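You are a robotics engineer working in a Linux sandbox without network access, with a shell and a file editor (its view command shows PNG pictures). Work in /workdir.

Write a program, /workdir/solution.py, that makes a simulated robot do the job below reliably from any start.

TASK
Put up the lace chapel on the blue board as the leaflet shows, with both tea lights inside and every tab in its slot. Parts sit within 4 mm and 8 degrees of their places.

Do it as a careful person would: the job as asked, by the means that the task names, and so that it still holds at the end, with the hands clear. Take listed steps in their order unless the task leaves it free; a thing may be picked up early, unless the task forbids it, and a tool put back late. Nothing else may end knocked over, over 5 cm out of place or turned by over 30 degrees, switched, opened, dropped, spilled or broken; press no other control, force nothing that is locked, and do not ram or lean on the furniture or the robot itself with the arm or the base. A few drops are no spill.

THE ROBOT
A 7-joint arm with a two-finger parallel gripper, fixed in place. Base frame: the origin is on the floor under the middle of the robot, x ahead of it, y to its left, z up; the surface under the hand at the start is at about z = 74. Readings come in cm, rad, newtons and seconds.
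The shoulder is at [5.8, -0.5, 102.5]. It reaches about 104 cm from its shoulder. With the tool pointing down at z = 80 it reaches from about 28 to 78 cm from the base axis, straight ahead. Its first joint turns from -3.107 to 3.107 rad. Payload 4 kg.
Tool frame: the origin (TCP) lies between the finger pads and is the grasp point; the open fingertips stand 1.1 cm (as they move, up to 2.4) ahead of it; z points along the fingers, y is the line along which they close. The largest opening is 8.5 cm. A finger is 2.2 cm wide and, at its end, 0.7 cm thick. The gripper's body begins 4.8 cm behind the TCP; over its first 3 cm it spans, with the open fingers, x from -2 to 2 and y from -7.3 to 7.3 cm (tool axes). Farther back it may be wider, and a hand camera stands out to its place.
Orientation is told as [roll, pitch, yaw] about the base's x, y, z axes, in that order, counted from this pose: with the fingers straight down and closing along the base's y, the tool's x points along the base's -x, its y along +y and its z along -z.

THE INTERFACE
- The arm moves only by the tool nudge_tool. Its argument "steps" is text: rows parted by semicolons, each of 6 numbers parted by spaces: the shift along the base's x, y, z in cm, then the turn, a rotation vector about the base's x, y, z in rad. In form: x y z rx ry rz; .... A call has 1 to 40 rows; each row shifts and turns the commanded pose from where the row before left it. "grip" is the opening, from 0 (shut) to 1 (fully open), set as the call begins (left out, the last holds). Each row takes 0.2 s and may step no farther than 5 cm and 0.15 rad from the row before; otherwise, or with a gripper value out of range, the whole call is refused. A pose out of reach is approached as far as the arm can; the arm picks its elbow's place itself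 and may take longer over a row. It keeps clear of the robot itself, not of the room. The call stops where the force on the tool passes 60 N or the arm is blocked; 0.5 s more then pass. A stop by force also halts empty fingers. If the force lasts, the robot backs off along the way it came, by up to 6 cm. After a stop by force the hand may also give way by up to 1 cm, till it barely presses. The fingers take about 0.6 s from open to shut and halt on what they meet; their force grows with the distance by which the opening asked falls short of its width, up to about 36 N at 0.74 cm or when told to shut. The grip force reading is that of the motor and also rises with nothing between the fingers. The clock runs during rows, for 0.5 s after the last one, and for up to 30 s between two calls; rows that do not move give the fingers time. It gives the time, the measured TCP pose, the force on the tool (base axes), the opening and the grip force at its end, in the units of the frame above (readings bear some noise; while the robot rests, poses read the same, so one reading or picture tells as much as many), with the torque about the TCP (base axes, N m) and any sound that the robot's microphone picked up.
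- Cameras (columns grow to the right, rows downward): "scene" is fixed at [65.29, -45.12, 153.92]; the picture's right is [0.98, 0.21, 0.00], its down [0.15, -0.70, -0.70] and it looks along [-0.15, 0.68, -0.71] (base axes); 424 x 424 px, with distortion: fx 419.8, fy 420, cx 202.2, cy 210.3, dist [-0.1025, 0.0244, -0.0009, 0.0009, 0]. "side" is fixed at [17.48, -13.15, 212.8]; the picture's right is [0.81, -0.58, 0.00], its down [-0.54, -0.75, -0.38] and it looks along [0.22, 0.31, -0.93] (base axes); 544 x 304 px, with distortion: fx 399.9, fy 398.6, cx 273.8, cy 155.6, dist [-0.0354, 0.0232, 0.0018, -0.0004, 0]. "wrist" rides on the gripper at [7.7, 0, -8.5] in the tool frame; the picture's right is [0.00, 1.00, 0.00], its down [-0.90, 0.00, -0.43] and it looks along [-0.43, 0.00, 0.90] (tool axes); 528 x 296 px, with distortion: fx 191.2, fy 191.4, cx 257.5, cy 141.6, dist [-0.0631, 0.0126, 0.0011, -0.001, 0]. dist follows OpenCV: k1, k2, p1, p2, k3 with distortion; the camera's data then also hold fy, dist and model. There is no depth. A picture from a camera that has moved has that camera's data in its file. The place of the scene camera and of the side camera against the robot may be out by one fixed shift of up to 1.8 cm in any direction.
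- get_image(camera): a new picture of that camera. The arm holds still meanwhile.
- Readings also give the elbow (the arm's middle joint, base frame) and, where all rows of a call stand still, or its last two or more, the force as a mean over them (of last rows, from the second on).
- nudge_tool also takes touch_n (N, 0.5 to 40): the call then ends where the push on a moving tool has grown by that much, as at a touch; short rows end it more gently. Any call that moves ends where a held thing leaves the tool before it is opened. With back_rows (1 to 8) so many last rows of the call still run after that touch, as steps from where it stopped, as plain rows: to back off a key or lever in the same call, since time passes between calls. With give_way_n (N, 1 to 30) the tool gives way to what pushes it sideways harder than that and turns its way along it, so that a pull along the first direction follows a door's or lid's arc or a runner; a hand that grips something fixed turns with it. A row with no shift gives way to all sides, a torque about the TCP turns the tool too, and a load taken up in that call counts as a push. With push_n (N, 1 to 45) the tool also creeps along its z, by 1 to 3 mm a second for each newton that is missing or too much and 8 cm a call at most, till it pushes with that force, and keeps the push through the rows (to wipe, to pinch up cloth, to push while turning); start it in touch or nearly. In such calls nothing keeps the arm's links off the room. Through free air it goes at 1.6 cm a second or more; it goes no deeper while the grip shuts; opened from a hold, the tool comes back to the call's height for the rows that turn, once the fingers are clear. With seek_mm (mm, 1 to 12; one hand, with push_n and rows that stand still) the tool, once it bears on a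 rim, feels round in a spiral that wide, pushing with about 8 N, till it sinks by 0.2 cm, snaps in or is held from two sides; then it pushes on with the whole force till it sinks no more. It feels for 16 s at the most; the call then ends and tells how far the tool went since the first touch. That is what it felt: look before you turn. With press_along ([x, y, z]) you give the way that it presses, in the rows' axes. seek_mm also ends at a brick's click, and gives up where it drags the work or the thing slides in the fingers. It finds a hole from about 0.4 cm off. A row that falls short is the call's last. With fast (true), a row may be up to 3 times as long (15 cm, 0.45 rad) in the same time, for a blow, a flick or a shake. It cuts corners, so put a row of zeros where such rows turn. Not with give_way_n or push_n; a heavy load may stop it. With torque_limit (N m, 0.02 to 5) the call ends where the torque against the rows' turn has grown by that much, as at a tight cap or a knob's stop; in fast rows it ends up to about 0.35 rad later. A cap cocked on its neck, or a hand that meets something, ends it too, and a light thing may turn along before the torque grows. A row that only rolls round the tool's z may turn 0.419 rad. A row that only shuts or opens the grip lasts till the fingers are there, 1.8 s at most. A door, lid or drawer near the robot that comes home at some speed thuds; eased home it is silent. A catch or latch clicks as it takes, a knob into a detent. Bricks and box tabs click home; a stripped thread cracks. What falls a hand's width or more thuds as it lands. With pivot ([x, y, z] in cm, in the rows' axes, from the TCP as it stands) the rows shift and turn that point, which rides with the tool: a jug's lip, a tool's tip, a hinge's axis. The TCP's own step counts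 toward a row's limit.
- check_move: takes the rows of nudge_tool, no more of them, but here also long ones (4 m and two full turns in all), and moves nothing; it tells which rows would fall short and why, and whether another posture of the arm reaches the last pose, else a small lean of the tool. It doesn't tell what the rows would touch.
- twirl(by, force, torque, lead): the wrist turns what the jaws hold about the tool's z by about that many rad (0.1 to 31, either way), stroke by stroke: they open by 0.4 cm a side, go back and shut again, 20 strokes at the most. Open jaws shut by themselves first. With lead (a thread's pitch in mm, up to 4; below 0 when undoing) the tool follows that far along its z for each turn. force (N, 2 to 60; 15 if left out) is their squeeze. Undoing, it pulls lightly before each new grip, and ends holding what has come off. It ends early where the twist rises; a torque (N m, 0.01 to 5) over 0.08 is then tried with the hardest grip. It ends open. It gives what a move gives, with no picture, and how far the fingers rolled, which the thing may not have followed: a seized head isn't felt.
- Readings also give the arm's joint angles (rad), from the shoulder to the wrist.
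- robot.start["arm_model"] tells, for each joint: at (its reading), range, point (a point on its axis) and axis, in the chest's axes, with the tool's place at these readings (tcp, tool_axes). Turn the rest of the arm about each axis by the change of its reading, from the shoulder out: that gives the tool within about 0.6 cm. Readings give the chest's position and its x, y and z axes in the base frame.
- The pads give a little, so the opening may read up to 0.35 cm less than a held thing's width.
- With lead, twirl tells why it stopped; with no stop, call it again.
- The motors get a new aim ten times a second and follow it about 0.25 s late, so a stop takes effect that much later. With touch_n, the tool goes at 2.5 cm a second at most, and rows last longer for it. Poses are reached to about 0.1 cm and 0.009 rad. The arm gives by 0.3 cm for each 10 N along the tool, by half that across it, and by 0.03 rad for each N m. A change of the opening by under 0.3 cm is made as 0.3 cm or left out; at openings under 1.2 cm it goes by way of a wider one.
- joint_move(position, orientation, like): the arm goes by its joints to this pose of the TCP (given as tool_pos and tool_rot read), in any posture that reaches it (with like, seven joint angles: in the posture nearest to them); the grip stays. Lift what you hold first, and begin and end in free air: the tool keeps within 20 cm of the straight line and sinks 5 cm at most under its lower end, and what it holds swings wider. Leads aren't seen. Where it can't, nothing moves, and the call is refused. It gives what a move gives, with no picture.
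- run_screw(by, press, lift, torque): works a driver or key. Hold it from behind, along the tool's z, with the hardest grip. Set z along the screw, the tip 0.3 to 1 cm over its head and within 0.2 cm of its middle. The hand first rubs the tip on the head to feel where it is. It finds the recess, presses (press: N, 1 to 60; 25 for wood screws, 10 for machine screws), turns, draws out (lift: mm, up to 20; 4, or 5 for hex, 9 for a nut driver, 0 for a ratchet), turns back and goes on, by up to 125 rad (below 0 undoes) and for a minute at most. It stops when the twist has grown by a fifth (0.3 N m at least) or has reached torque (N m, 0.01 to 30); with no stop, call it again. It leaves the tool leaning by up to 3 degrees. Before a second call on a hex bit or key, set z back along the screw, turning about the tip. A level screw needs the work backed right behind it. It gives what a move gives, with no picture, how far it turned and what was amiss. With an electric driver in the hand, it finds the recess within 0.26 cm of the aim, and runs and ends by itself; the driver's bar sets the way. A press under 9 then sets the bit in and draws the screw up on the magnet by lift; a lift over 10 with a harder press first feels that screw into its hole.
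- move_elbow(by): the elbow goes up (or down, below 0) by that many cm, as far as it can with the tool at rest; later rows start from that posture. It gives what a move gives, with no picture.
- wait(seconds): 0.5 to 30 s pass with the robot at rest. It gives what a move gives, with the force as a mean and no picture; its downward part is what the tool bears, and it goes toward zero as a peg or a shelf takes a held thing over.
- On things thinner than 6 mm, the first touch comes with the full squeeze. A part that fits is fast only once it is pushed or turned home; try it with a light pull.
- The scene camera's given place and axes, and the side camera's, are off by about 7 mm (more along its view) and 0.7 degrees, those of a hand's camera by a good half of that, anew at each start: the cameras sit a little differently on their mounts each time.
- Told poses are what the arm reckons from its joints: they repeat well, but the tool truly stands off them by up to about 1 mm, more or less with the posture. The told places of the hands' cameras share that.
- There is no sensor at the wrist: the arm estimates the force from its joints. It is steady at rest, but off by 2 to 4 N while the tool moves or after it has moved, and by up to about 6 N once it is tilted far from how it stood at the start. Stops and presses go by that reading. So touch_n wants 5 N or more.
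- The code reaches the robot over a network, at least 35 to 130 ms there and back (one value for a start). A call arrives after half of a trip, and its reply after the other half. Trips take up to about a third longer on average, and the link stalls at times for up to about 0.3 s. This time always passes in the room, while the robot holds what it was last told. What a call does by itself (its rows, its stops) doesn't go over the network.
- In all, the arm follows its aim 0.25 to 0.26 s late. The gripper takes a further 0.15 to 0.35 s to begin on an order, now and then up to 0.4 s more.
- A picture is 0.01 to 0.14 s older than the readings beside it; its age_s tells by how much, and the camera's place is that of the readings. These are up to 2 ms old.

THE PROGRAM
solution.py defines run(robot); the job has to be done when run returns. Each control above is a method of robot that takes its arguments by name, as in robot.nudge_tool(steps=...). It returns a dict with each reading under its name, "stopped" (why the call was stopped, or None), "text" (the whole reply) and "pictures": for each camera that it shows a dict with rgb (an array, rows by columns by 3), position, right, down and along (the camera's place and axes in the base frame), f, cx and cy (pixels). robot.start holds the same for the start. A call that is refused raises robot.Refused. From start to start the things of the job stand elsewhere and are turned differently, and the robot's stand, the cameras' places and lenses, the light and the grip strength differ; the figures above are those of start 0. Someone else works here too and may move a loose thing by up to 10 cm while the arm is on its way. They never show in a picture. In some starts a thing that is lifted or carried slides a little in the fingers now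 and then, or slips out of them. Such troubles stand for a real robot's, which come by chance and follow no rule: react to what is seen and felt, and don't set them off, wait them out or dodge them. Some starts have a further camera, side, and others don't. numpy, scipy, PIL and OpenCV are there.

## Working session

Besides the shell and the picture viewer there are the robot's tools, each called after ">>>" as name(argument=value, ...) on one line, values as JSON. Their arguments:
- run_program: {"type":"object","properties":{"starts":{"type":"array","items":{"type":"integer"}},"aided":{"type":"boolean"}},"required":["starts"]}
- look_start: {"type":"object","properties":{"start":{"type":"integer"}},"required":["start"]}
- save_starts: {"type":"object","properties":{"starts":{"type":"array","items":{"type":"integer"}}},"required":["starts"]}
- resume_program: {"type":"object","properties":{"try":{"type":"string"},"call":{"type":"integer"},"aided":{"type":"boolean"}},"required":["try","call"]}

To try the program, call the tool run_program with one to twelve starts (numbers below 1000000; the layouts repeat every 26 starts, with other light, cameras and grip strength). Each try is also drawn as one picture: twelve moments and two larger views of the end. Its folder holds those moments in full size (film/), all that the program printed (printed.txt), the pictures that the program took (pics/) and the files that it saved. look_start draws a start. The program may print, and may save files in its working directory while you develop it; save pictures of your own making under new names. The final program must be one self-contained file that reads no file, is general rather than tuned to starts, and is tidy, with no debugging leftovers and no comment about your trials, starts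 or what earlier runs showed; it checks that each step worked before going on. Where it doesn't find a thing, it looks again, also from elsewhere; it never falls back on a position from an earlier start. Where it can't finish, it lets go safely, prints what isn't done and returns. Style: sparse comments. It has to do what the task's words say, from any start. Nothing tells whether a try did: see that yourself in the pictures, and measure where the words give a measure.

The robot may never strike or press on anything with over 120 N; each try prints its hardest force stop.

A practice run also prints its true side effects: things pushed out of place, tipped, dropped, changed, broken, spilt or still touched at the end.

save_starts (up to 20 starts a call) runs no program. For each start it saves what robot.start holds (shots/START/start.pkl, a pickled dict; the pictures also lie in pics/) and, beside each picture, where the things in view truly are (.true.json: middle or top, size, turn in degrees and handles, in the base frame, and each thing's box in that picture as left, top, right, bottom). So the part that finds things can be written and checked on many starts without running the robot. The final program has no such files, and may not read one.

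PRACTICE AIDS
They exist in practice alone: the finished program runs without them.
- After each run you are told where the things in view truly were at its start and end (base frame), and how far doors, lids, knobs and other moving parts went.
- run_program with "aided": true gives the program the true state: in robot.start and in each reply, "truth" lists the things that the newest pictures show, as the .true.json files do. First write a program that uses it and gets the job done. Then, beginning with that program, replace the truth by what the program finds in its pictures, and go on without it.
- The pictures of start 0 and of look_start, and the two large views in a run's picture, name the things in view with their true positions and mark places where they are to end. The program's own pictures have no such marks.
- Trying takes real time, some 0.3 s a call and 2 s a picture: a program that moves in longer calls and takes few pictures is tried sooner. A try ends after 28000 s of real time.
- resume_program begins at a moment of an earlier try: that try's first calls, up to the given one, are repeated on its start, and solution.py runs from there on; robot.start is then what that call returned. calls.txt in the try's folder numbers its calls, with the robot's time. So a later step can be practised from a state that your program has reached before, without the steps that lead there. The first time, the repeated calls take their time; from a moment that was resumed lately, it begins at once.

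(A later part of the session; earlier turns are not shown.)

```bash
cd /workdir && sed -n 1,620p solution.py
```

```text
"""Puts up the lace chapel in the leaflet's order, guided by the wrist camera and by touch. Lengths are in cm."""
from collections import Counter, namedtuple
from contextlib import suppress
from functools import lru_cache, reduce
from itertools import groupby, product
from operator import itemgetter

import cv2
import numpy as np
from numpy.linalg import inv, norm
from scipy import ndimage
from scipy.linalg import eigvalsh
from scipy.optimize import least_squares, linprog
from scipy.sparse.csgraph import dijkstra
from scipy.spatial import ConvexHull, KDTree
from scipy.spatial.transform import Rotation

PI = np.pi
X, Y, Z = np.eye(3)
TABLE = 74.0
DECK = 1.8  # height of the board and the racks
TAB = 1.2
THICK = 0.25
PLAY = 0.035  # of a tab in its slot, to each side

# Right half of each panel's outline as (x, z), from the foot of the tab upward.
PANELS = {
    'fence': [(2.15, 0), (2.15, TAB), (2.9, TAB), (2.9, 4.25)],
    'tall wall': [(1.7, 0), (1.7, TAB), (2.5, TAB), (2.5, 13)],
    'long wall': [(4.3, 0), (4.3, TAB), (5.2, TAB), (5.2, 6.6)],
    'gable': [(2.5, 0), (2.5, TAB), (3.3, TAB), (3.3, 7.2), (0.05, 10.45)],
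    'fir': [(1, 0), (1, TAB), (2.3, TAB), (1.27, 4.05), (1.87, 4.05), (0.85, 6.9), (1.35, 6.9), (0.3, 9.2)],
}
HEIGHT = {**{kind: half[-1][1] for kind, half in PANELS.items()}, 'tea light': 3, 'roof': 6.55, 'spire': 9.9}
# Where a panel can be pinched across its edges: the width there, and how far along the panel that is.
PINCHES = {'fence': [(4.3, 0.2), (5.8, 2.6), (5.8, 3.4)], 'fir': [(2, 0.2), (4.6, TAB)],
           'tall wall': [(3.4, 0.2)] + [(5, z) for z in (2.5, 4.5, 6.5, 8.2, 10, 11.8)],
           'long wall': [(6.6, x) for x in (0, 1.6, 3.2)], 'gable': [(5, 0.2)] + [(6.6, z) for z in (2.8, 4.7, 6.2)]}
PLATES = {'board': (16, 8.5), 'narrow rack': (14.8, 4), 'wide rack': (12.9, 6)}
# What each plate takes where: kind, x, y, quarter turns.
SEATS = {
    'board': [('tea light', -6.8, 2.8, 0), ('tea light', 3.9, 2.8, 0),
              ('long wall', 3.9, 6.4, 0), ('long wall', 3.9, -0.8, 2), ('gable', -1.6, 2.8, 1), ('gable', 9.4, 2.8, 3),
              ('tall wall', -6.8, 5.6, 0), ('tall wall', -9.6, 2.8, 1), ('tall wall', -6.8, 0, 2),
              ('tall wall', -4, 2.8, 3), ('spire', -6.8, 2.8, 0), ('roof', 3.9, 2.8, 0),
              *[('fence', x, -6.2, 2) for x in (-12, -5.6, 5.6, 12)],
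              ('fir', -13.4, 4.5, 0), ('fir', 13.4, 5.5, 0), ('fir', 13.4, -0.5, 2)],
    'narrow rack': [(kind, 3.8 * (i - 3.5), 0, 1) for i, kind in enumerate(['fence'] * 4 + ['tall wall'] * 4)],
    'wide rack': [(kind, 3.8 * (i - 3), 0, 1)
                  for i, kind in enumerate(['fir'] * 3 + ['long wall'] * 2 + ['gable'] * 2)],
}
SEAT_HEIGHT = {'tea light': DECK, 'roof': 6.45, 'spire': 11.8}
STEPS = [('tea light',), ('long wall', 'gable'), ('tall wall',), ('spire', 'roof'), ('fence',), ('fir',)]


class Trouble(Exception):
    pass


class Dropped(Trouble):
    pass


def shift(v):
    T = np.eye(4)
    T[:3, 3] = v
    return T


def turn(v):
    T = np.eye(4)
    T[:3, :3] = Rotation.from_rotvec(v).as_matrix()
    return T


def flat(x, y, yaw, z=0.0):
    return shift([x, y, z]) @ turn(yaw * Z)


def carry(T, points):
    return np.asarray(points, float) @ T[:3, :3].T + T[:3, 3]


def unit(v):
    return v / (norm(v, axis=-1, keepdims=True) + 1e-12)


def piecemeal(function, array, size):
    """Applies a function to a few rows at a time, to spare memory."""
    return np.concatenate([function(rows) for rows in np.array_split(array, len(array) // size + 1)])


def wrap(angle):
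    return (angle + PI) % (2 * PI) - PI


def gap(A, B):
    """Shift and rotation vector, in the base's axes, that lead from pose A to pose B."""
    return np.r_[B[:3, 3] - A[:3, 3], Rotation.from_matrix(B[:3, :3] @ A[:3, :3].T).as_rotvec()]


def away(A, B):
    return norm(B[:3, 3] - A[:3, 3])


def moved(T, step):
    T = T.copy()
    T[:3, :3] = Rotation.from_rotvec(step[3:]).as_matrix() @ T[:3, :3]
    T[:3, 3] += step[:3]
    return T


def raised(T, by):
    return shift(by * Z) @ T


def dotted(corners, spacing, closed=True, trim=0.0):
    """Points along a chain of straight edges, and the direction of the edge at each."""
    corners = np.asarray(corners, float)
    points, tangents = [], []
    for a, b in zip(corners, np.roll(corners, -1, 0) if closed else corners[1:]):
        length = norm(b - a) - 2 * trim
        if length > 0:
            count = int(np.ceil(length / spacing)) + 1
            points += [a + unit(b - a) * (trim + s) for s in np.linspace(0, length, count)]
            tangents += [unit(b - a)] * count
    return np.reshape(points, (-1, 3)), np.reshape(tangents, (-1, 3))


def rectangle(x, y, z):
    return np.array([(x, -y, z), (x, y, z), (-x, y, z), (-x, -y, z)], float)


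def circle(radius, z, count=16):
    a = np.arange(count) * 2 * PI / count
    return np.c_[radius * np.cos(a), radius * np.sin(a), np.full(count, z)]


def outline(kind):
    half = PANELS[kind]
    return np.array([(x, 0, z) for x, z in half] + [(-x, 0, z) for x, z in half[::-1]], float)


def on_leaflet(points):
    """From the plane of the sheet, about its middle, to the frame of its stand; it leans back toward +y."""
    return carry(shift([0, 7.2, 15.5]) @ turn(np.radians(61) * X), points)


@lru_cache(None)
def pieces(kind):
    """The convex pieces of a thing."""
    if kind in PANELS:
        return [np.r_[rectangle(x0, THICK / 2, z0), rectangle(x1, THICK / 2, z1)]
                for (x0, z0), (x1, z1) in zip(PANELS[kind], PANELS[kind][1:]) if z1 > z0]
    if kind in PLATES:
        return [np.r_[rectangle(*PLATES[kind], 0), rectangle(*PLATES[kind], DECK)]]
    if kind == 'leaflet':
        return [hull(kind)]
    if kind == 'tea light':
        return [np.r_[circle(1.8, 0), circle(1.8, 1.8)]]
    if kind == 'spire':
        return [np.r_[rectangle(3.68, 3.68, 0.15), rectangle(0.4, 0.4, 6.8)]]
    slopes = [np.array([(6.4, 0, 4.9), (6.4, y, 0.15), (-6.4, y, 0.15), (-6.4, 0, 4.9)]) for y in (-4.79, 4.79)]
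    return slopes + [np.array([(5, 0, 4.9), (5, 0, 6.55), (-5, 0, 6.55), (-5, 0, 4.9)])]


@lru_cache(None)
def cloud(kind):
    """Points on a thing's surface, to keep the hand away from."""
    if kind in PANELS:
        rim = dotted(outline(kind), 0.4)[0]
        return np.concatenate([rim, rim[::2] * [0.66, 1, 1], rim[::2] * [0.33, 1, 1], rim[::2] * [0, 1, 1]])
    if kind in PLATES:
        x, y = PLATES[kind]
        loops = [rectangle(x - d, y - d, DECK) for d in np.arange(0, y, 1.5)] + [rectangle(x, y, 0.6)]
        return np.concatenate([dotted(loop, 1)[0] for loop in loops])
    if kind == 'leaflet':
        loops = [rectangle(20.5, 12.5 * s, 28.5 * (1 - s)) + (14.4 - 3.3 * s) * Y for s in np.linspace(0.01, 1, 20)]
        return np.concatenate([dotted(loop, 1.5)[0] for loop in loops])
    if kind == 'tea light':
        return np.r_[circle(1.8, 0), circle(1.8, 1.8), [3 * Z]]
    if kind == 'roof':
        loops = [rectangle(6.4, 4.9 - z, z) for z in np.arange(0.1, 4.9, 0.6)] + [pieces(kind)[2]]
    else:
        loops = [rectangle(3.7 - z / 2.1, 3.7 - z / 2.1, z) for z in np.arange(8) * 0.9]
        loops += [circle(radius, z, 4) for radius, z in ((0.8, 7.1), (0.8, 7.9), (0.8, 8.7), (0.1, 9.9))]
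    return np.concatenate([dotted(loop, 0.6)[0] for loop in loops])


@lru_cache(None)
def middle(kind):
    """About where a part balances."""
    if kind not in PANELS:
        return cloud(kind).mean(0)
    moments = cv2.moments(outline(kind)[:, ::2].astype(np.float32))
    return moments['m01'] / moments['m00'] * Z


@lru_cache(None)
def hull(kind):
    points = np.concatenate([cloud(kind) + side * THICK / 2 * Y for side in (1, -1)])
    return points[ConvexHull(points).vertices]


class Thing:
    """A part, a plate or a seat; its pose is told against a base, on which it rides, or else against the room."""

    def __init__(self, kind, local, base=None):
        self.kind, self.local, self.base = kind, local, base
        self.astray = False  # touched, and not yet known to stand properly
        self.seats = [Thing(k, flat(x, y, quarters * PI / 2, SEAT_HEIGHT.get(k, DECK - TAB)), self)
                      for k, x, y, quarters in SEATS.get(kind, [])]

    @property
    def pose(self):
        return self.base.pose @ self.local if self.base else self.local

    @property
    def bodies(self):
        return [carry(self.pose, piece) for piece in pieces(self.kind)]

    @property
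    def root(self):
        return self.base.root if self.base else self


def outside(body, points):
    """How far points lie outside a convex body; below 0 within it."""
    planes = ConvexHull(body, qhull_options='QJ').equations
    return (points @ planes[:, :-1].T + planes[:, -1]).max(-1)


def clouds(things):
    return np.concatenate([np.zeros((0, 3))] + [carry(thing.pose, cloud(thing.kind)) for thing in things])


# ---------------------------------------------------------------- the hand and the arm

SHOULDER = np.array([6.0, 0.0, 102.48])
UPPER_ARM, FOREARM, WRIST = 42.08, 31.43, 30.95
DOWN = turn(PI * Y)
CAMERA = np.array([7.63, -0.1, -8.42])
LENS = shift(CAMERA) @ turn(-0.445 * Y) @ turn(PI / 2 * Z)


def tip_length(opening):
    return np.sqrt(5.75 ** 2 - (opening / 2 - 0.56) ** 2) - 3.33


def solid(*levels):
    """Corners of a convex body, from (z, least x, most x, least y, most y) at each of its levels."""
    return np.array([(x, y, z) for z, x0, x1, y0, y1 in levels for x in (x0, x1) for y in (y0, y1)], float)


def finger_solids(opening):
    h, tip = opening / 2, tip_length(opening)
    swing = np.arccos((h - 0.56) / 5.75) - 0.991
    y, z = 3.06 + 3.17 * np.cos(swing), 3.17 * np.sin(swing) - 8.37
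    return [solid((tip, -1.1, 1.1, h, h + 0.7), (tip - 1, -1.1, 1.1, h, h + 0.7)),
            solid((tip - 0.6, -1.1, 1.1, h, h + 1.25), (tip - 4.2, -1.1, 1.1, h, h + 1.45)),
            solid((tip - 4, -1.35, 1.35, h, h + 1.5), (tip - 6.2, -1.95, 1.95, 0.7 * h, 0.7 * h + 1.8),
                  (-8.7, -1.95, 1.95, 0, 2)),
            solid((tip - 4.4, -0.7, 0.7, h, h + 2.8), (z + 0.3, -0.7, 0.7, 0, y + 0.75),
                  (z - 0.8, -0.7, 0.7, 0, y + 0.75))]


def hand_solids(opening):
    """The hand's convex pieces in the tool's frame, with the finger on the +y side only."""
    return finger_solids(opening) + [
        np.r_[circle(3.9, -10.7), circle(4.3, -36)],
        solid((-4.9, -1.5, 1.5, -2.2, 2.2), (-8.8, -2.6, 2.6, -4.4, 4.4), (-10.7, -3, 3, -3.9, 3.9)),
        solid((-8.4, -6.5, 0, -2.8, 2.8), (-12.5, -6.5, 0, -2.8, 2.8)),
        solid((-8.5, 7, 10, -2.2, 2.2), (-13, 3, 10.4, -2.2, 2.2)),
        solid((-14.4, 0, 8.5, -5, 5), (-17.7, 0, 8.5, -5, 5))]


@lru_cache(None)
def hand_field(opening):
    """Distance to the hand on a grid in the tool's frame, for y >= 0."""
    origin, cell = np.array([-10, 0, -36]), 0.2
    free = np.ones((126, 60, 216), bool)
    for body in hand_solids(opening):
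        low = np.maximum(0, (body.min(0) - origin) // cell).astype(int)
        high = ((body.max(0) - origin) // cell + 2).astype(int)
        index = np.mgrid[tuple(map(slice, low, high))].reshape(3, -1).T
        within = piecemeal(lambda points: outside(body, points), origin + cell * index, 5000) < cell / 2
        free[tuple(index[within].T)] = False
    field = ndimage.distance_transform_edt(free, cell) - ndimage.distance_transform_edt(~free, cell)
    return np.minimum(field, 4).astype(np.float16), origin, cell


def clearance(poses, opening, points):
    """The hand's distance, up to 4, from the nearest of the points at each pose."""
    field, origin, cell = hand_field(opening)
    poses = np.reshape(poses, (-1, 4, 4)).astype(np.float32)

    def nearest(poses):
        local = (points.astype(np.float32) - poses[:, None, :3, 3]) @ poses[:, :3, :3]
        local[..., 1] = abs(local[..., 1])
        index = np.rint((local - origin) / cell).astype(np.int32)
        inside = ((index >= 0) & (index < field.shape)).all(-1)
        distances = np.full(inside.shape, 4, np.float32)
        distances[inside] = field[tuple(index[inside].T)]
        return distances.min(1, initial=4)

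    return piecemeal(nearest, poses, 50)


def headroom(poses, opening, plates):
    """How far the hand stays off the table and the plates at each pose; only the fingertips may graze them."""
    points = np.concatenate(hand_solids(opening))
    points = np.r_[points, finger_solids(opening)[0] * [0, 1, 1], finger_solids(opening)[0] - 2 * Z]
    points = np.r_[points, points * [1, -1, 1]]
    margins = np.clip(0.15 * (tip_length(opening) - points[:, 2]), 0, 1.2) - 0.15

    def least(poses):
        places = points @ np.swapaxes(poses[:, :3, :3], 1, 2) + poses[:, None, :3, 3]
        room = places[..., 2] - TABLE
        for plate in plates:
            x, y = PLATES[plate.kind]
            room = np.minimum(room, (abs(carry(inv(plate.pose), places)) - [x + 0.3, y + 0.3, DECK]).max(-1))
        return (room - margins).min(1, initial=4)

    return piecemeal(least, poses, 200)


def joints(T):
    """Joint angles with the elbow up, and the distance from shoulder to wrist, for one pose or many."""
    wrist = T[..., :3, 3] - WRIST * T[..., :3, 2] - SHOULDER
    span = np.clip(norm(wrist, axis=-1), 12, UPPER_ARM + FOREARM - 0.01)
    base = np.arctan2(wrist[..., 1], wrist[..., 0])
    elbow = PI - np.arccos((UPPER_ARM ** 2 + FOREARM ** 2 - span ** 2) / (2 * UPPER_ARM * FOREARM))
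    lift = (np.arctan2(norm(wrist[..., :2], axis=-1), wrist[..., 2])
            - np.arccos((UPPER_ARM ** 2 + span ** 2 - FOREARM ** 2) / (2 * UPPER_ARM * span)))
    R = Rotation.from_euler('ZY', np.stack([base, lift + elbow], -1)).inv().as_matrix() @ T[..., :3, :3]
    bend = np.where(abs(np.arctan2(R[..., 1, 2], R[..., 0, 2])) < 1.9, 1, -1)
    hand = (np.arctan2(-bend * R[..., 1, 2], bend * R[..., 0, 2]), bend * np.arccos(np.clip(R[..., 2, 2], -1, 1)),
            np.arctan2(bend * R[..., 2, 1], bend * R[..., 2, 0]))
    return np.array([base, lift, elbow, *hand]), norm(wrist, axis=-1)


def tool_at(q):
    return (shift(SHOULDER) @ turn(q[0] * Z) @ turn(q[1] * Y) @ shift(UPPER_ARM * Z) @ turn(q[2] * Y)
            @ shift(FOREARM * Z) @ turn(-q[3] * Z) @ turn(q[4] * Y) @ turn((PI - q[5]) * Z) @ shift(WRIST * Z))


def strain(T):
    """Above 0 where a pose lies at the edge of what the arm can take."""
    q, span = joints(T)
    wound = np.minimum(span - 66, 10 * (abs(q[5]) - 2.85))
    return np.max([span - 72.3, 25.5 - span, 20 * (abs(q[4]) - 1.95), wound], 0)


def awkwardness(T):
    """A mild cost for a wrist that is far turned, straight or bent backward."""
    q = joints(T)[0]
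    return 0.15 * q[5] ** 2 + np.clip(10 * (0.3 - q[4]), 0, 2)


def column(T, top):
    """Poses from T straight up to a height, leaning back in the fingers' plane where they would be out of reach."""
    inward = unit((SHOULDER - T[:3, 3] + WRIST * T[:3, 2]) * [1, 1, 0])
    back = unit(np.cross(T[:3, 1], Z))
    back = back * np.sign(back @ inward) if abs(back @ inward) > 0.45 else inward
    path = [T]
    for z in np.linspace(T[2, 3], top, max(0, int(np.ceil((top - T[2, 3]) / 2))) + 1)[1:]:
        rise = (z - path[-1][2, 3]) * Z
        options = np.array([moved(path[-1], np.r_[rise, lean * np.cross(Z, back)]) for lean in np.arange(20) * 0.008])
        path.append(options[np.maximum(strain(options), 0).argmin()])
    return path


def swing(A, B, wrist):
    """Poses between two others, evenly spaced in the joints; `wrist` holds the last three joints' readings at A."""
    start, end = joints(A)[0], joints(B)[0]
    start[3:] = wrist + min(wrap(start[3:] - wrist), wrap(start[3:] * [1, -1, 1] + [PI, 0, PI] - wrist), key=norm)
    count = int(max(away(A, B) / 3, abs(end - start).max() / 0.11)) + 2
    return [tool_at(q) for q in np.linspace(start, end, count)[1:-1]]


# ---------------------------------------------------------------- seeing

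FINGER_TINT = (1.04, 1, 0.96)


def ramp(value, low, high):
    return np.clip((value - low) / (high - low), 0, 1)


def grown(mask, size=3):
    return cv2.dilate(mask, np.ones((size, size), np.uint8))


def balanced(rgb, fingers):
    """The picture, scaled so that the commonest grey reads 1; the black fingers tell its tint roughly."""
    smooth = cv2.blur(rgb, (5, 5))
    black = smooth[fingers & (smooth.mean(-1) < 50)].sum(0) + 1
    pixels = smooth[::3, ::3].reshape(-1, 3)
    pixels = pixels[pixels.mean(1) >= min(55, pixels.mean())]
    tints, level = pixels / (pixels.mean(1, keepdims=True) + 1e-3), pixels.mean() + 1
    tint = 1 + 0.65 * (black / black.mean() - FINGER_TINT)
    for radius in (0.14, 0.1, 0.07, 0.05):
        near = norm(tints - tint, axis=1) < radius
        if near.sum() > 200:
            tint, level = np.median(tints[near], 0), np.median(pixels[near].mean(1))
    return (rgb / tint / level).astype(np.float32)


class View:
    def __init__(self, picture, opening, mount):
        self.lens = picture
        self.told = shift(picture['position'])
        axes = np.array([picture['right'], picture['down'], picture['along']], float).T
        self.told[:3, :3] = Rotation.from_matrix(axes).as_matrix()
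        self.pose = self.told @ mount
        tool = self.told @ inv(LENS)
        fingers = [carry(tool, body * [1, side, 1]) for body in finger_solids(opening) for side in (1, -1)]
        self.hidden = self.fingers = grown(self.draw(fingers), 9) > 0
        self.decks = self.draw([])
        r, g, b = np.moveaxis(balanced(np.asarray(picture['rgb'], np.float32), self.fingers), -1, 0)
        total = r + g + b + 0.1
        light, warm, rosy = total / 3, (r - b) / total, (r - g) / total
        yellow = ramp(warm, 0.07, 0.11) * ramp(rosy, 0.01, 0.03) * ramp(rosy, 0.2, 0.15)
        plain = ramp(abs(rosy), 0.05, 0.035) * ramp(warm, -0.06, -0.04)
        self.layers = {
            'r': r, 'g': g, 'b': b, 'light': light,
            'blue': ramp(warm, -0.05, -0.09), 'red': ramp(rosy - 2 * abs(g - b) / total, 0.04, 0.25),
            'green': ramp(rosy, -0.06, -0.12) * ramp((g - b) / total, 0.04, 0.1),
            'yellow': yellow, 'gold': yellow * ramp(warm, 0.21, 0.27),
            'pale': plain * ramp(warm, 0.13, 0.1) * ramp(light, 1.15, 1.55),
            'grey': plain * ramp(warm, 0.06, 0.03) * ramp(light, 1.45, 1.2) * ramp(light, 0.35, 0.5)}
        self.layers['red'] = cv2.morphologyEx(self.layers['red'], cv2.MORPH_CLOSE, np.ones((5, 5), np.uint8))

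    def hide(self, bodies):
        self.hidden = self.fingers | (grown(self.draw(bodies)) > 0)

    def sunk(self, points):
        """Which of the points lie behind one of the decks that have been marked in this view."""
        low = points[..., 2] < TABLE + DECK - 0.1
        low[low] = self.read(self.decks, points[low]) > 0.5
        return low

    def project(self, points):
        local = (points - self.pose[:3, 3]) @ self.pose[:3, :3]
        x, y = np.moveaxis(np.clip(local[..., :2] / np.maximum(local[..., 2:], 1e-3), -3, 3), -1, 0)
        lens = self.lens
        k1, k2, p1, p2, k3 = lens.get('dist', [0] * 5)
        rr = np.minimum(x * x + y * y, 4)
        gain = 1 + rr * (k1 + rr * (k2 + rr * k3))
        u = x * gain + 2 * p1 * x * y + p2 * (rr + 2 * x * x)
        v = y * gain + 2 * p2 * x * y + p1 * (rr + 2 * y * y)
        return np.stack([u * lens['f'] + lens['cx'], v * lens.get('fy', lens['f']) + lens['cy']], -1)

    def draw(self, bodies):
        mask = np.zeros(np.shape(self.lens['rgb'])[:2], np.uint8)
        for body in bodies:
            cv2.fillConvexPoly(mask, cv2.convexHull(np.rint(self.project(body) * 8).astype(np.int32)), 1, shift=3)
        return mask

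    def read(self, layer, points):
        """A layer's values where these points show; nan outside the picture and behind the fingers."""
        uv = self.project(points)
        image = np.where(self.hidden, np.nan, self.layers[layer]) if isinstance(layer, str) else layer.astype(float)
        return ndimage.map_coordinates(image, [uv[..., 1], uv[..., 0]], order=1, cval=np.nan)


@lru_cache(None)
def template(kind):
    """Groups of (layer, weight, points) that tell how a thing looks."""
    if kind in PLATES:
        x, y = PLATES[kind]
        colour = 'blue' if kind == 'board' else 'yellow'
        ring = [dotted(rectangle(x + d, y + d, DECK), 2.5)[0] for d in (-0.6, -2.5, 1.2)]
        groups = [(colour, 0.7, ring[0]), (colour, 0.3, ring[1]), (colour, -0.7, ring[2])]
        for name, layer, z in (('fence', 'gold', 3.2), ('fir', 'green', 4.5)):
            spots = [(sx, d, z) for k, sx, _, _ in SEATS[kind] if k == name and kind != 'board' for d in (-0.7, 0.7)]
            if spots:
                groups += [(layer, 0.3, np.array(spots)), (layer, -0.3, np.array(spots) * [-1, 1, 1])]
        return groups
    if kind == 'leaflet':
        def frame(x, y):
            return on_leaflet(np.array([(a * x, b * y, 0) for a, b in product(np.linspace(-1, 1, 9), repeat=2)
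                                        if max(abs(a), abs(b)) == 1]))
        return [('pale', 1, frame(19.8, 14.2)), ('pale', -0.7, frame(22, 16.4))]
    if kind == 'tea light':
        return [('pale', 0.7, circle(1.25, 1.8, 8)), ('pale', -0.7, circle(2.9, 1.8, 12)),
                ('grey', 0.3, circle(3.2, 1.8, 12))]
    if kind == 'roof':
        inner = np.r_[dotted(rectangle(5.9, 4.3, 0.6), 3)[0], dotted(rectangle(5.9, 0.9, 4), 4)[0]]
        outer = np.r_[dotted(rectangle(7.3, 5.6, 0.6), 3)[0], rectangle(7.3, 3, 4)]
    else:
        inner = np.r_[dotted(rectangle(2.9, 2.9, 0.6), 2)[0], rectangle(1.2, 1.2, 4)]
        outer = np.r_[dotted(rectangle(4.2, 4.2, 0.6), 2)[0], dotted(rectangle(3.3, 3.3, 4), 3.3)[0]]
    return [('red', 1, inner), ('red', -0.8, outer)]


def search(views, groups, centre, span, cell, yaws, z=TABLE):
    """Matches a template all over a square; gives the best score, its yaw and the place of every cell."""
    pad = int(max(norm(points[:, :2], axis=1).max() for _, _, points in groups) / cell) + 2
    n = int(span / cell)
    grid = np.stack(np.meshgrid(*[np.arange(-n - pad, n + pad + 1) * cell] * 2, [0.0], indexing='ij'), -1)[:, :, 0]
    grid = grid + [centre[0], centre[1], z]

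    @lru_cache(None)
    def plane(layer, height):
        values = np.array([view.read(layer, grid + height * Z) for view in views])
        mean = (np.nansum(values, 0) + 0.003) / (np.isfinite(values).sum(0) + 0.01)
        return mean.astype(np.float32)

    scores = np.zeros((len(yaws), 2 * n + 1, 2 * n + 1), np.float32)
    for score, yaw in zip(scores, yaws):
        for layer, weight, points in groups:
            cells = np.rint(carry(turn(yaw * Z), points)[:, :2] / cell).astype(int) + pad
            score += weight / len(points) * sum(plane(layer, round(height, 1))[i:i + 2 * n + 1, j:j + 2 * n + 1]
                                                for (i, j), height in zip(cells, points[:, 2]))
    return scores.max(0), np.asarray(yaws)[scores.argmax(0)], grid[pad:-pad, pad:-pad]


def detect(views, kind, centre, span, count=1, z=TABLE):
    """The best few (score, pose) of a kind of thing in a square."""
    period = {'tea light': 0.01, 'spire': PI / 2, 'roof': PI, 'board': PI}.get(kind, 2 * PI)
    cell = 0.5 if kind in ('tea light', 'spire') else 1
    scores, yaws, grid = search(views, template(kind), centre, span, cell, np.arange(0, period, 0.07), z)
    found = []
    for _ in range(count):
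        best = np.unravel_index(scores.argmax(), scores.shape)
        scores[norm(grid - grid[best], axis=-1) < (30 if kind == 'leaflet' else 3)] = -1
        fine, yaw, place = search(views, template(kind), grid[best], 1.5, cell / 3,
                                  yaws[best] + np.linspace(-0.06, 0.06, 7), z)
        best = np.unravel_index(fine.argmax(), fine.shape)
        found.append((float(fine[best]), flat(*place[best][:2], yaw[best], z)))
    return sorted(found, key=lambda item: -item[0])


class Marks:
    """Points of a thing's edges, and the rays along which one view saw them."""

    def __init__(self, view, points, tangents, seen, visible, good, weight=1.0):
        good = good & visible
        self.view, self.points, self.tangents, self.expected = view, points[good], tangents[good], tangents[visible]
        self.rays = unit(carry(inv(view.pose), seen[good]))
        self.weights = np.full(good.sum(), weight)

    def misfit(self, T, camera=None):
        camera = inv(T) @ (self.view.pose if camera is None else camera)
        normals = unit(np.cross(self.rays @ camera[:3, :3].T, self.tangents))
        return ((self.points - camera[:3, 3]) * normals).sum(1)


def profiles(view, layer, points, tangents, across, offsets, length=0.3):
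    grid = (points[:, None, None] + across[:, None, None] * offsets[:, None, None]
            + tangents[:, None, None] * np.linspace(-length, length, 5)[:, None])
    return view.read(layer, grid).mean(-1)


def edge_marks(view, T, points, tangents, across, reach, layer, gate, weight=1.0):
    """Finds where a layer falls most steeply on the way out across each edge point."""
    spots, along, across = carry(T, points), tangents @ T[:3, :3].T, across @ T[:3, :3].T
    offsets = np.arange(-reach - 0.3, reach + 0.31, 0.04)
    values = profiles(view, layer, spots, along, across, offsets, 0.2)
    whole = np.isfinite(values).all(1)
    values = np.nan_to_num(values)
    fall = -ndimage.gaussian_filter1d(values, 1.5, order=1, mode='nearest')
    rows, k = np.arange(len(points)), fall[:, 7:-7].argmax(1) + 7
    before, peak, after = fall[rows, k - 1], fall[rows, k], fall[rows, k + 1]
    offset = offsets[k] + 0.02 * np.clip((after - before) / (2 * peak - before - after + 1e-9), -1, 1)
    seen = spots + across * offset[:, None]
    good = ((peak >= np.maximum(before, after)) & (values[rows, k + 6] < 0.85 * values[rows, k - 6])
            & (view.read(view.layers[gate], seen - 0.35 * across) > 0.5))
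    return Marks(view, points, tangents, seen, whole, good, weight)


def slot_marks(view, T, seats, reach, layer='b', gate='blue'):
    """Finds the middle lines of a plate's empty slots."""
    lines = [dotted(carry(seat.local, [(side * PANELS[seat.kind][0][0], 0, TAB) for side in (-1, 1)]), 0.6, False, 0.5)
             for seat in seats]
    points, tangents = map(np.concatenate, zip(*lines))
    spots, along = carry(T, points), tangents @ T[:3, :3].T
    across = np.cross(along, Z)
    offsets = np.linspace(-reach - 0.3, reach + 0.3, 45)
    values = profiles(view, layer, spots, along, across, offsets)
    dark = np.nan_to_num(1 - values / (np.linspace(values[:, :3].mean(1), values[:, -3:].mean(1), 45).T + 1e-6))
    depth = dark.max(1)
    weights = np.clip(dark - 0.3 * depth[:, None], 1e-9, None)
    seen = spots + across * (weights @ offsets / weights.sum(1))[:, None]
    sides = profiles(view, gate, spots, along, across, offsets[[0, -1]])
    return Marks(view, points, tangents, seen, np.isfinite(values).all(1), (depth > 0.25) & (sides > 0.5).all(1))


def slot_end_marks(view, T, seats, reach, layer, gate):
    points = np.array([carry(seat.local, (side * (PANELS[seat.kind][0][0] + PLAY), 0, TAB))
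                       for seat in seats for side in (-1, 1)])
    inward = np.array([-side * seat.local[:3, 0] for seat in seats for side in (-1, 1)])
    return edge_marks(view, T, points, np.cross(Z, inward), inward, reach, layer, gate)


def silhouette(view, T, kind):
    """Points of a part's silhouette, with the direction along it and the way out at each."""
    bodies = pieces(kind)
    hulls = [body[cv2.convexHull(view.project(carry(T, body)).astype(np.float32), returnPoints=False)[:, 0]]
             for body in bodies]
    points, tangents = map(np.concatenate, zip(*[dotted(corners, 0.6, trim=0.3) for corners in hulls]))
    across = unit(np.cross(tangents, points - (inv(T) @ view.pose)[:3, 3]))
    rim = view.read(view.draw([carry(T, body) for body in bodies]), carry(T, points + 0.3 * across)) < 0.5
    return points[rim], tangents[rim], across[rim]


def find_marks(view, kind, T, reach, slots=()):
    if kind in ('roof', 'spire'):
        return [edge_marks(view, T, *silhouette(view, T, kind), reach, 'red', 'red')]
    if kind in PANELS or kind == 'tea light' and T[2, 2] < 0.98:
        return [rim_marks(view, T, kind, reach)]
    if kind == 'tea light':
        outward = circle(1, 0, 32)
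        return [edge_marks(view, T, circle(1.8, 1.8, 32), np.cross(Z, outward), outward, reach, 'r', 'light')]
    points, tangents = dotted(rectangle(*PLATES[kind], DECK), 0.7, trim=0.6)
    colours = ('b', 'blue') if kind == 'board' else ('r', 'yellow')
    marks = [edge_marks(view, T, points, tangents, np.cross(tangents, Z), reach, *colours, 0.3)]
    return marks + [find(view, T, slots, min(reach, 0.6), *colours) for find in (slot_marks, slot_end_marks) if slots]
```

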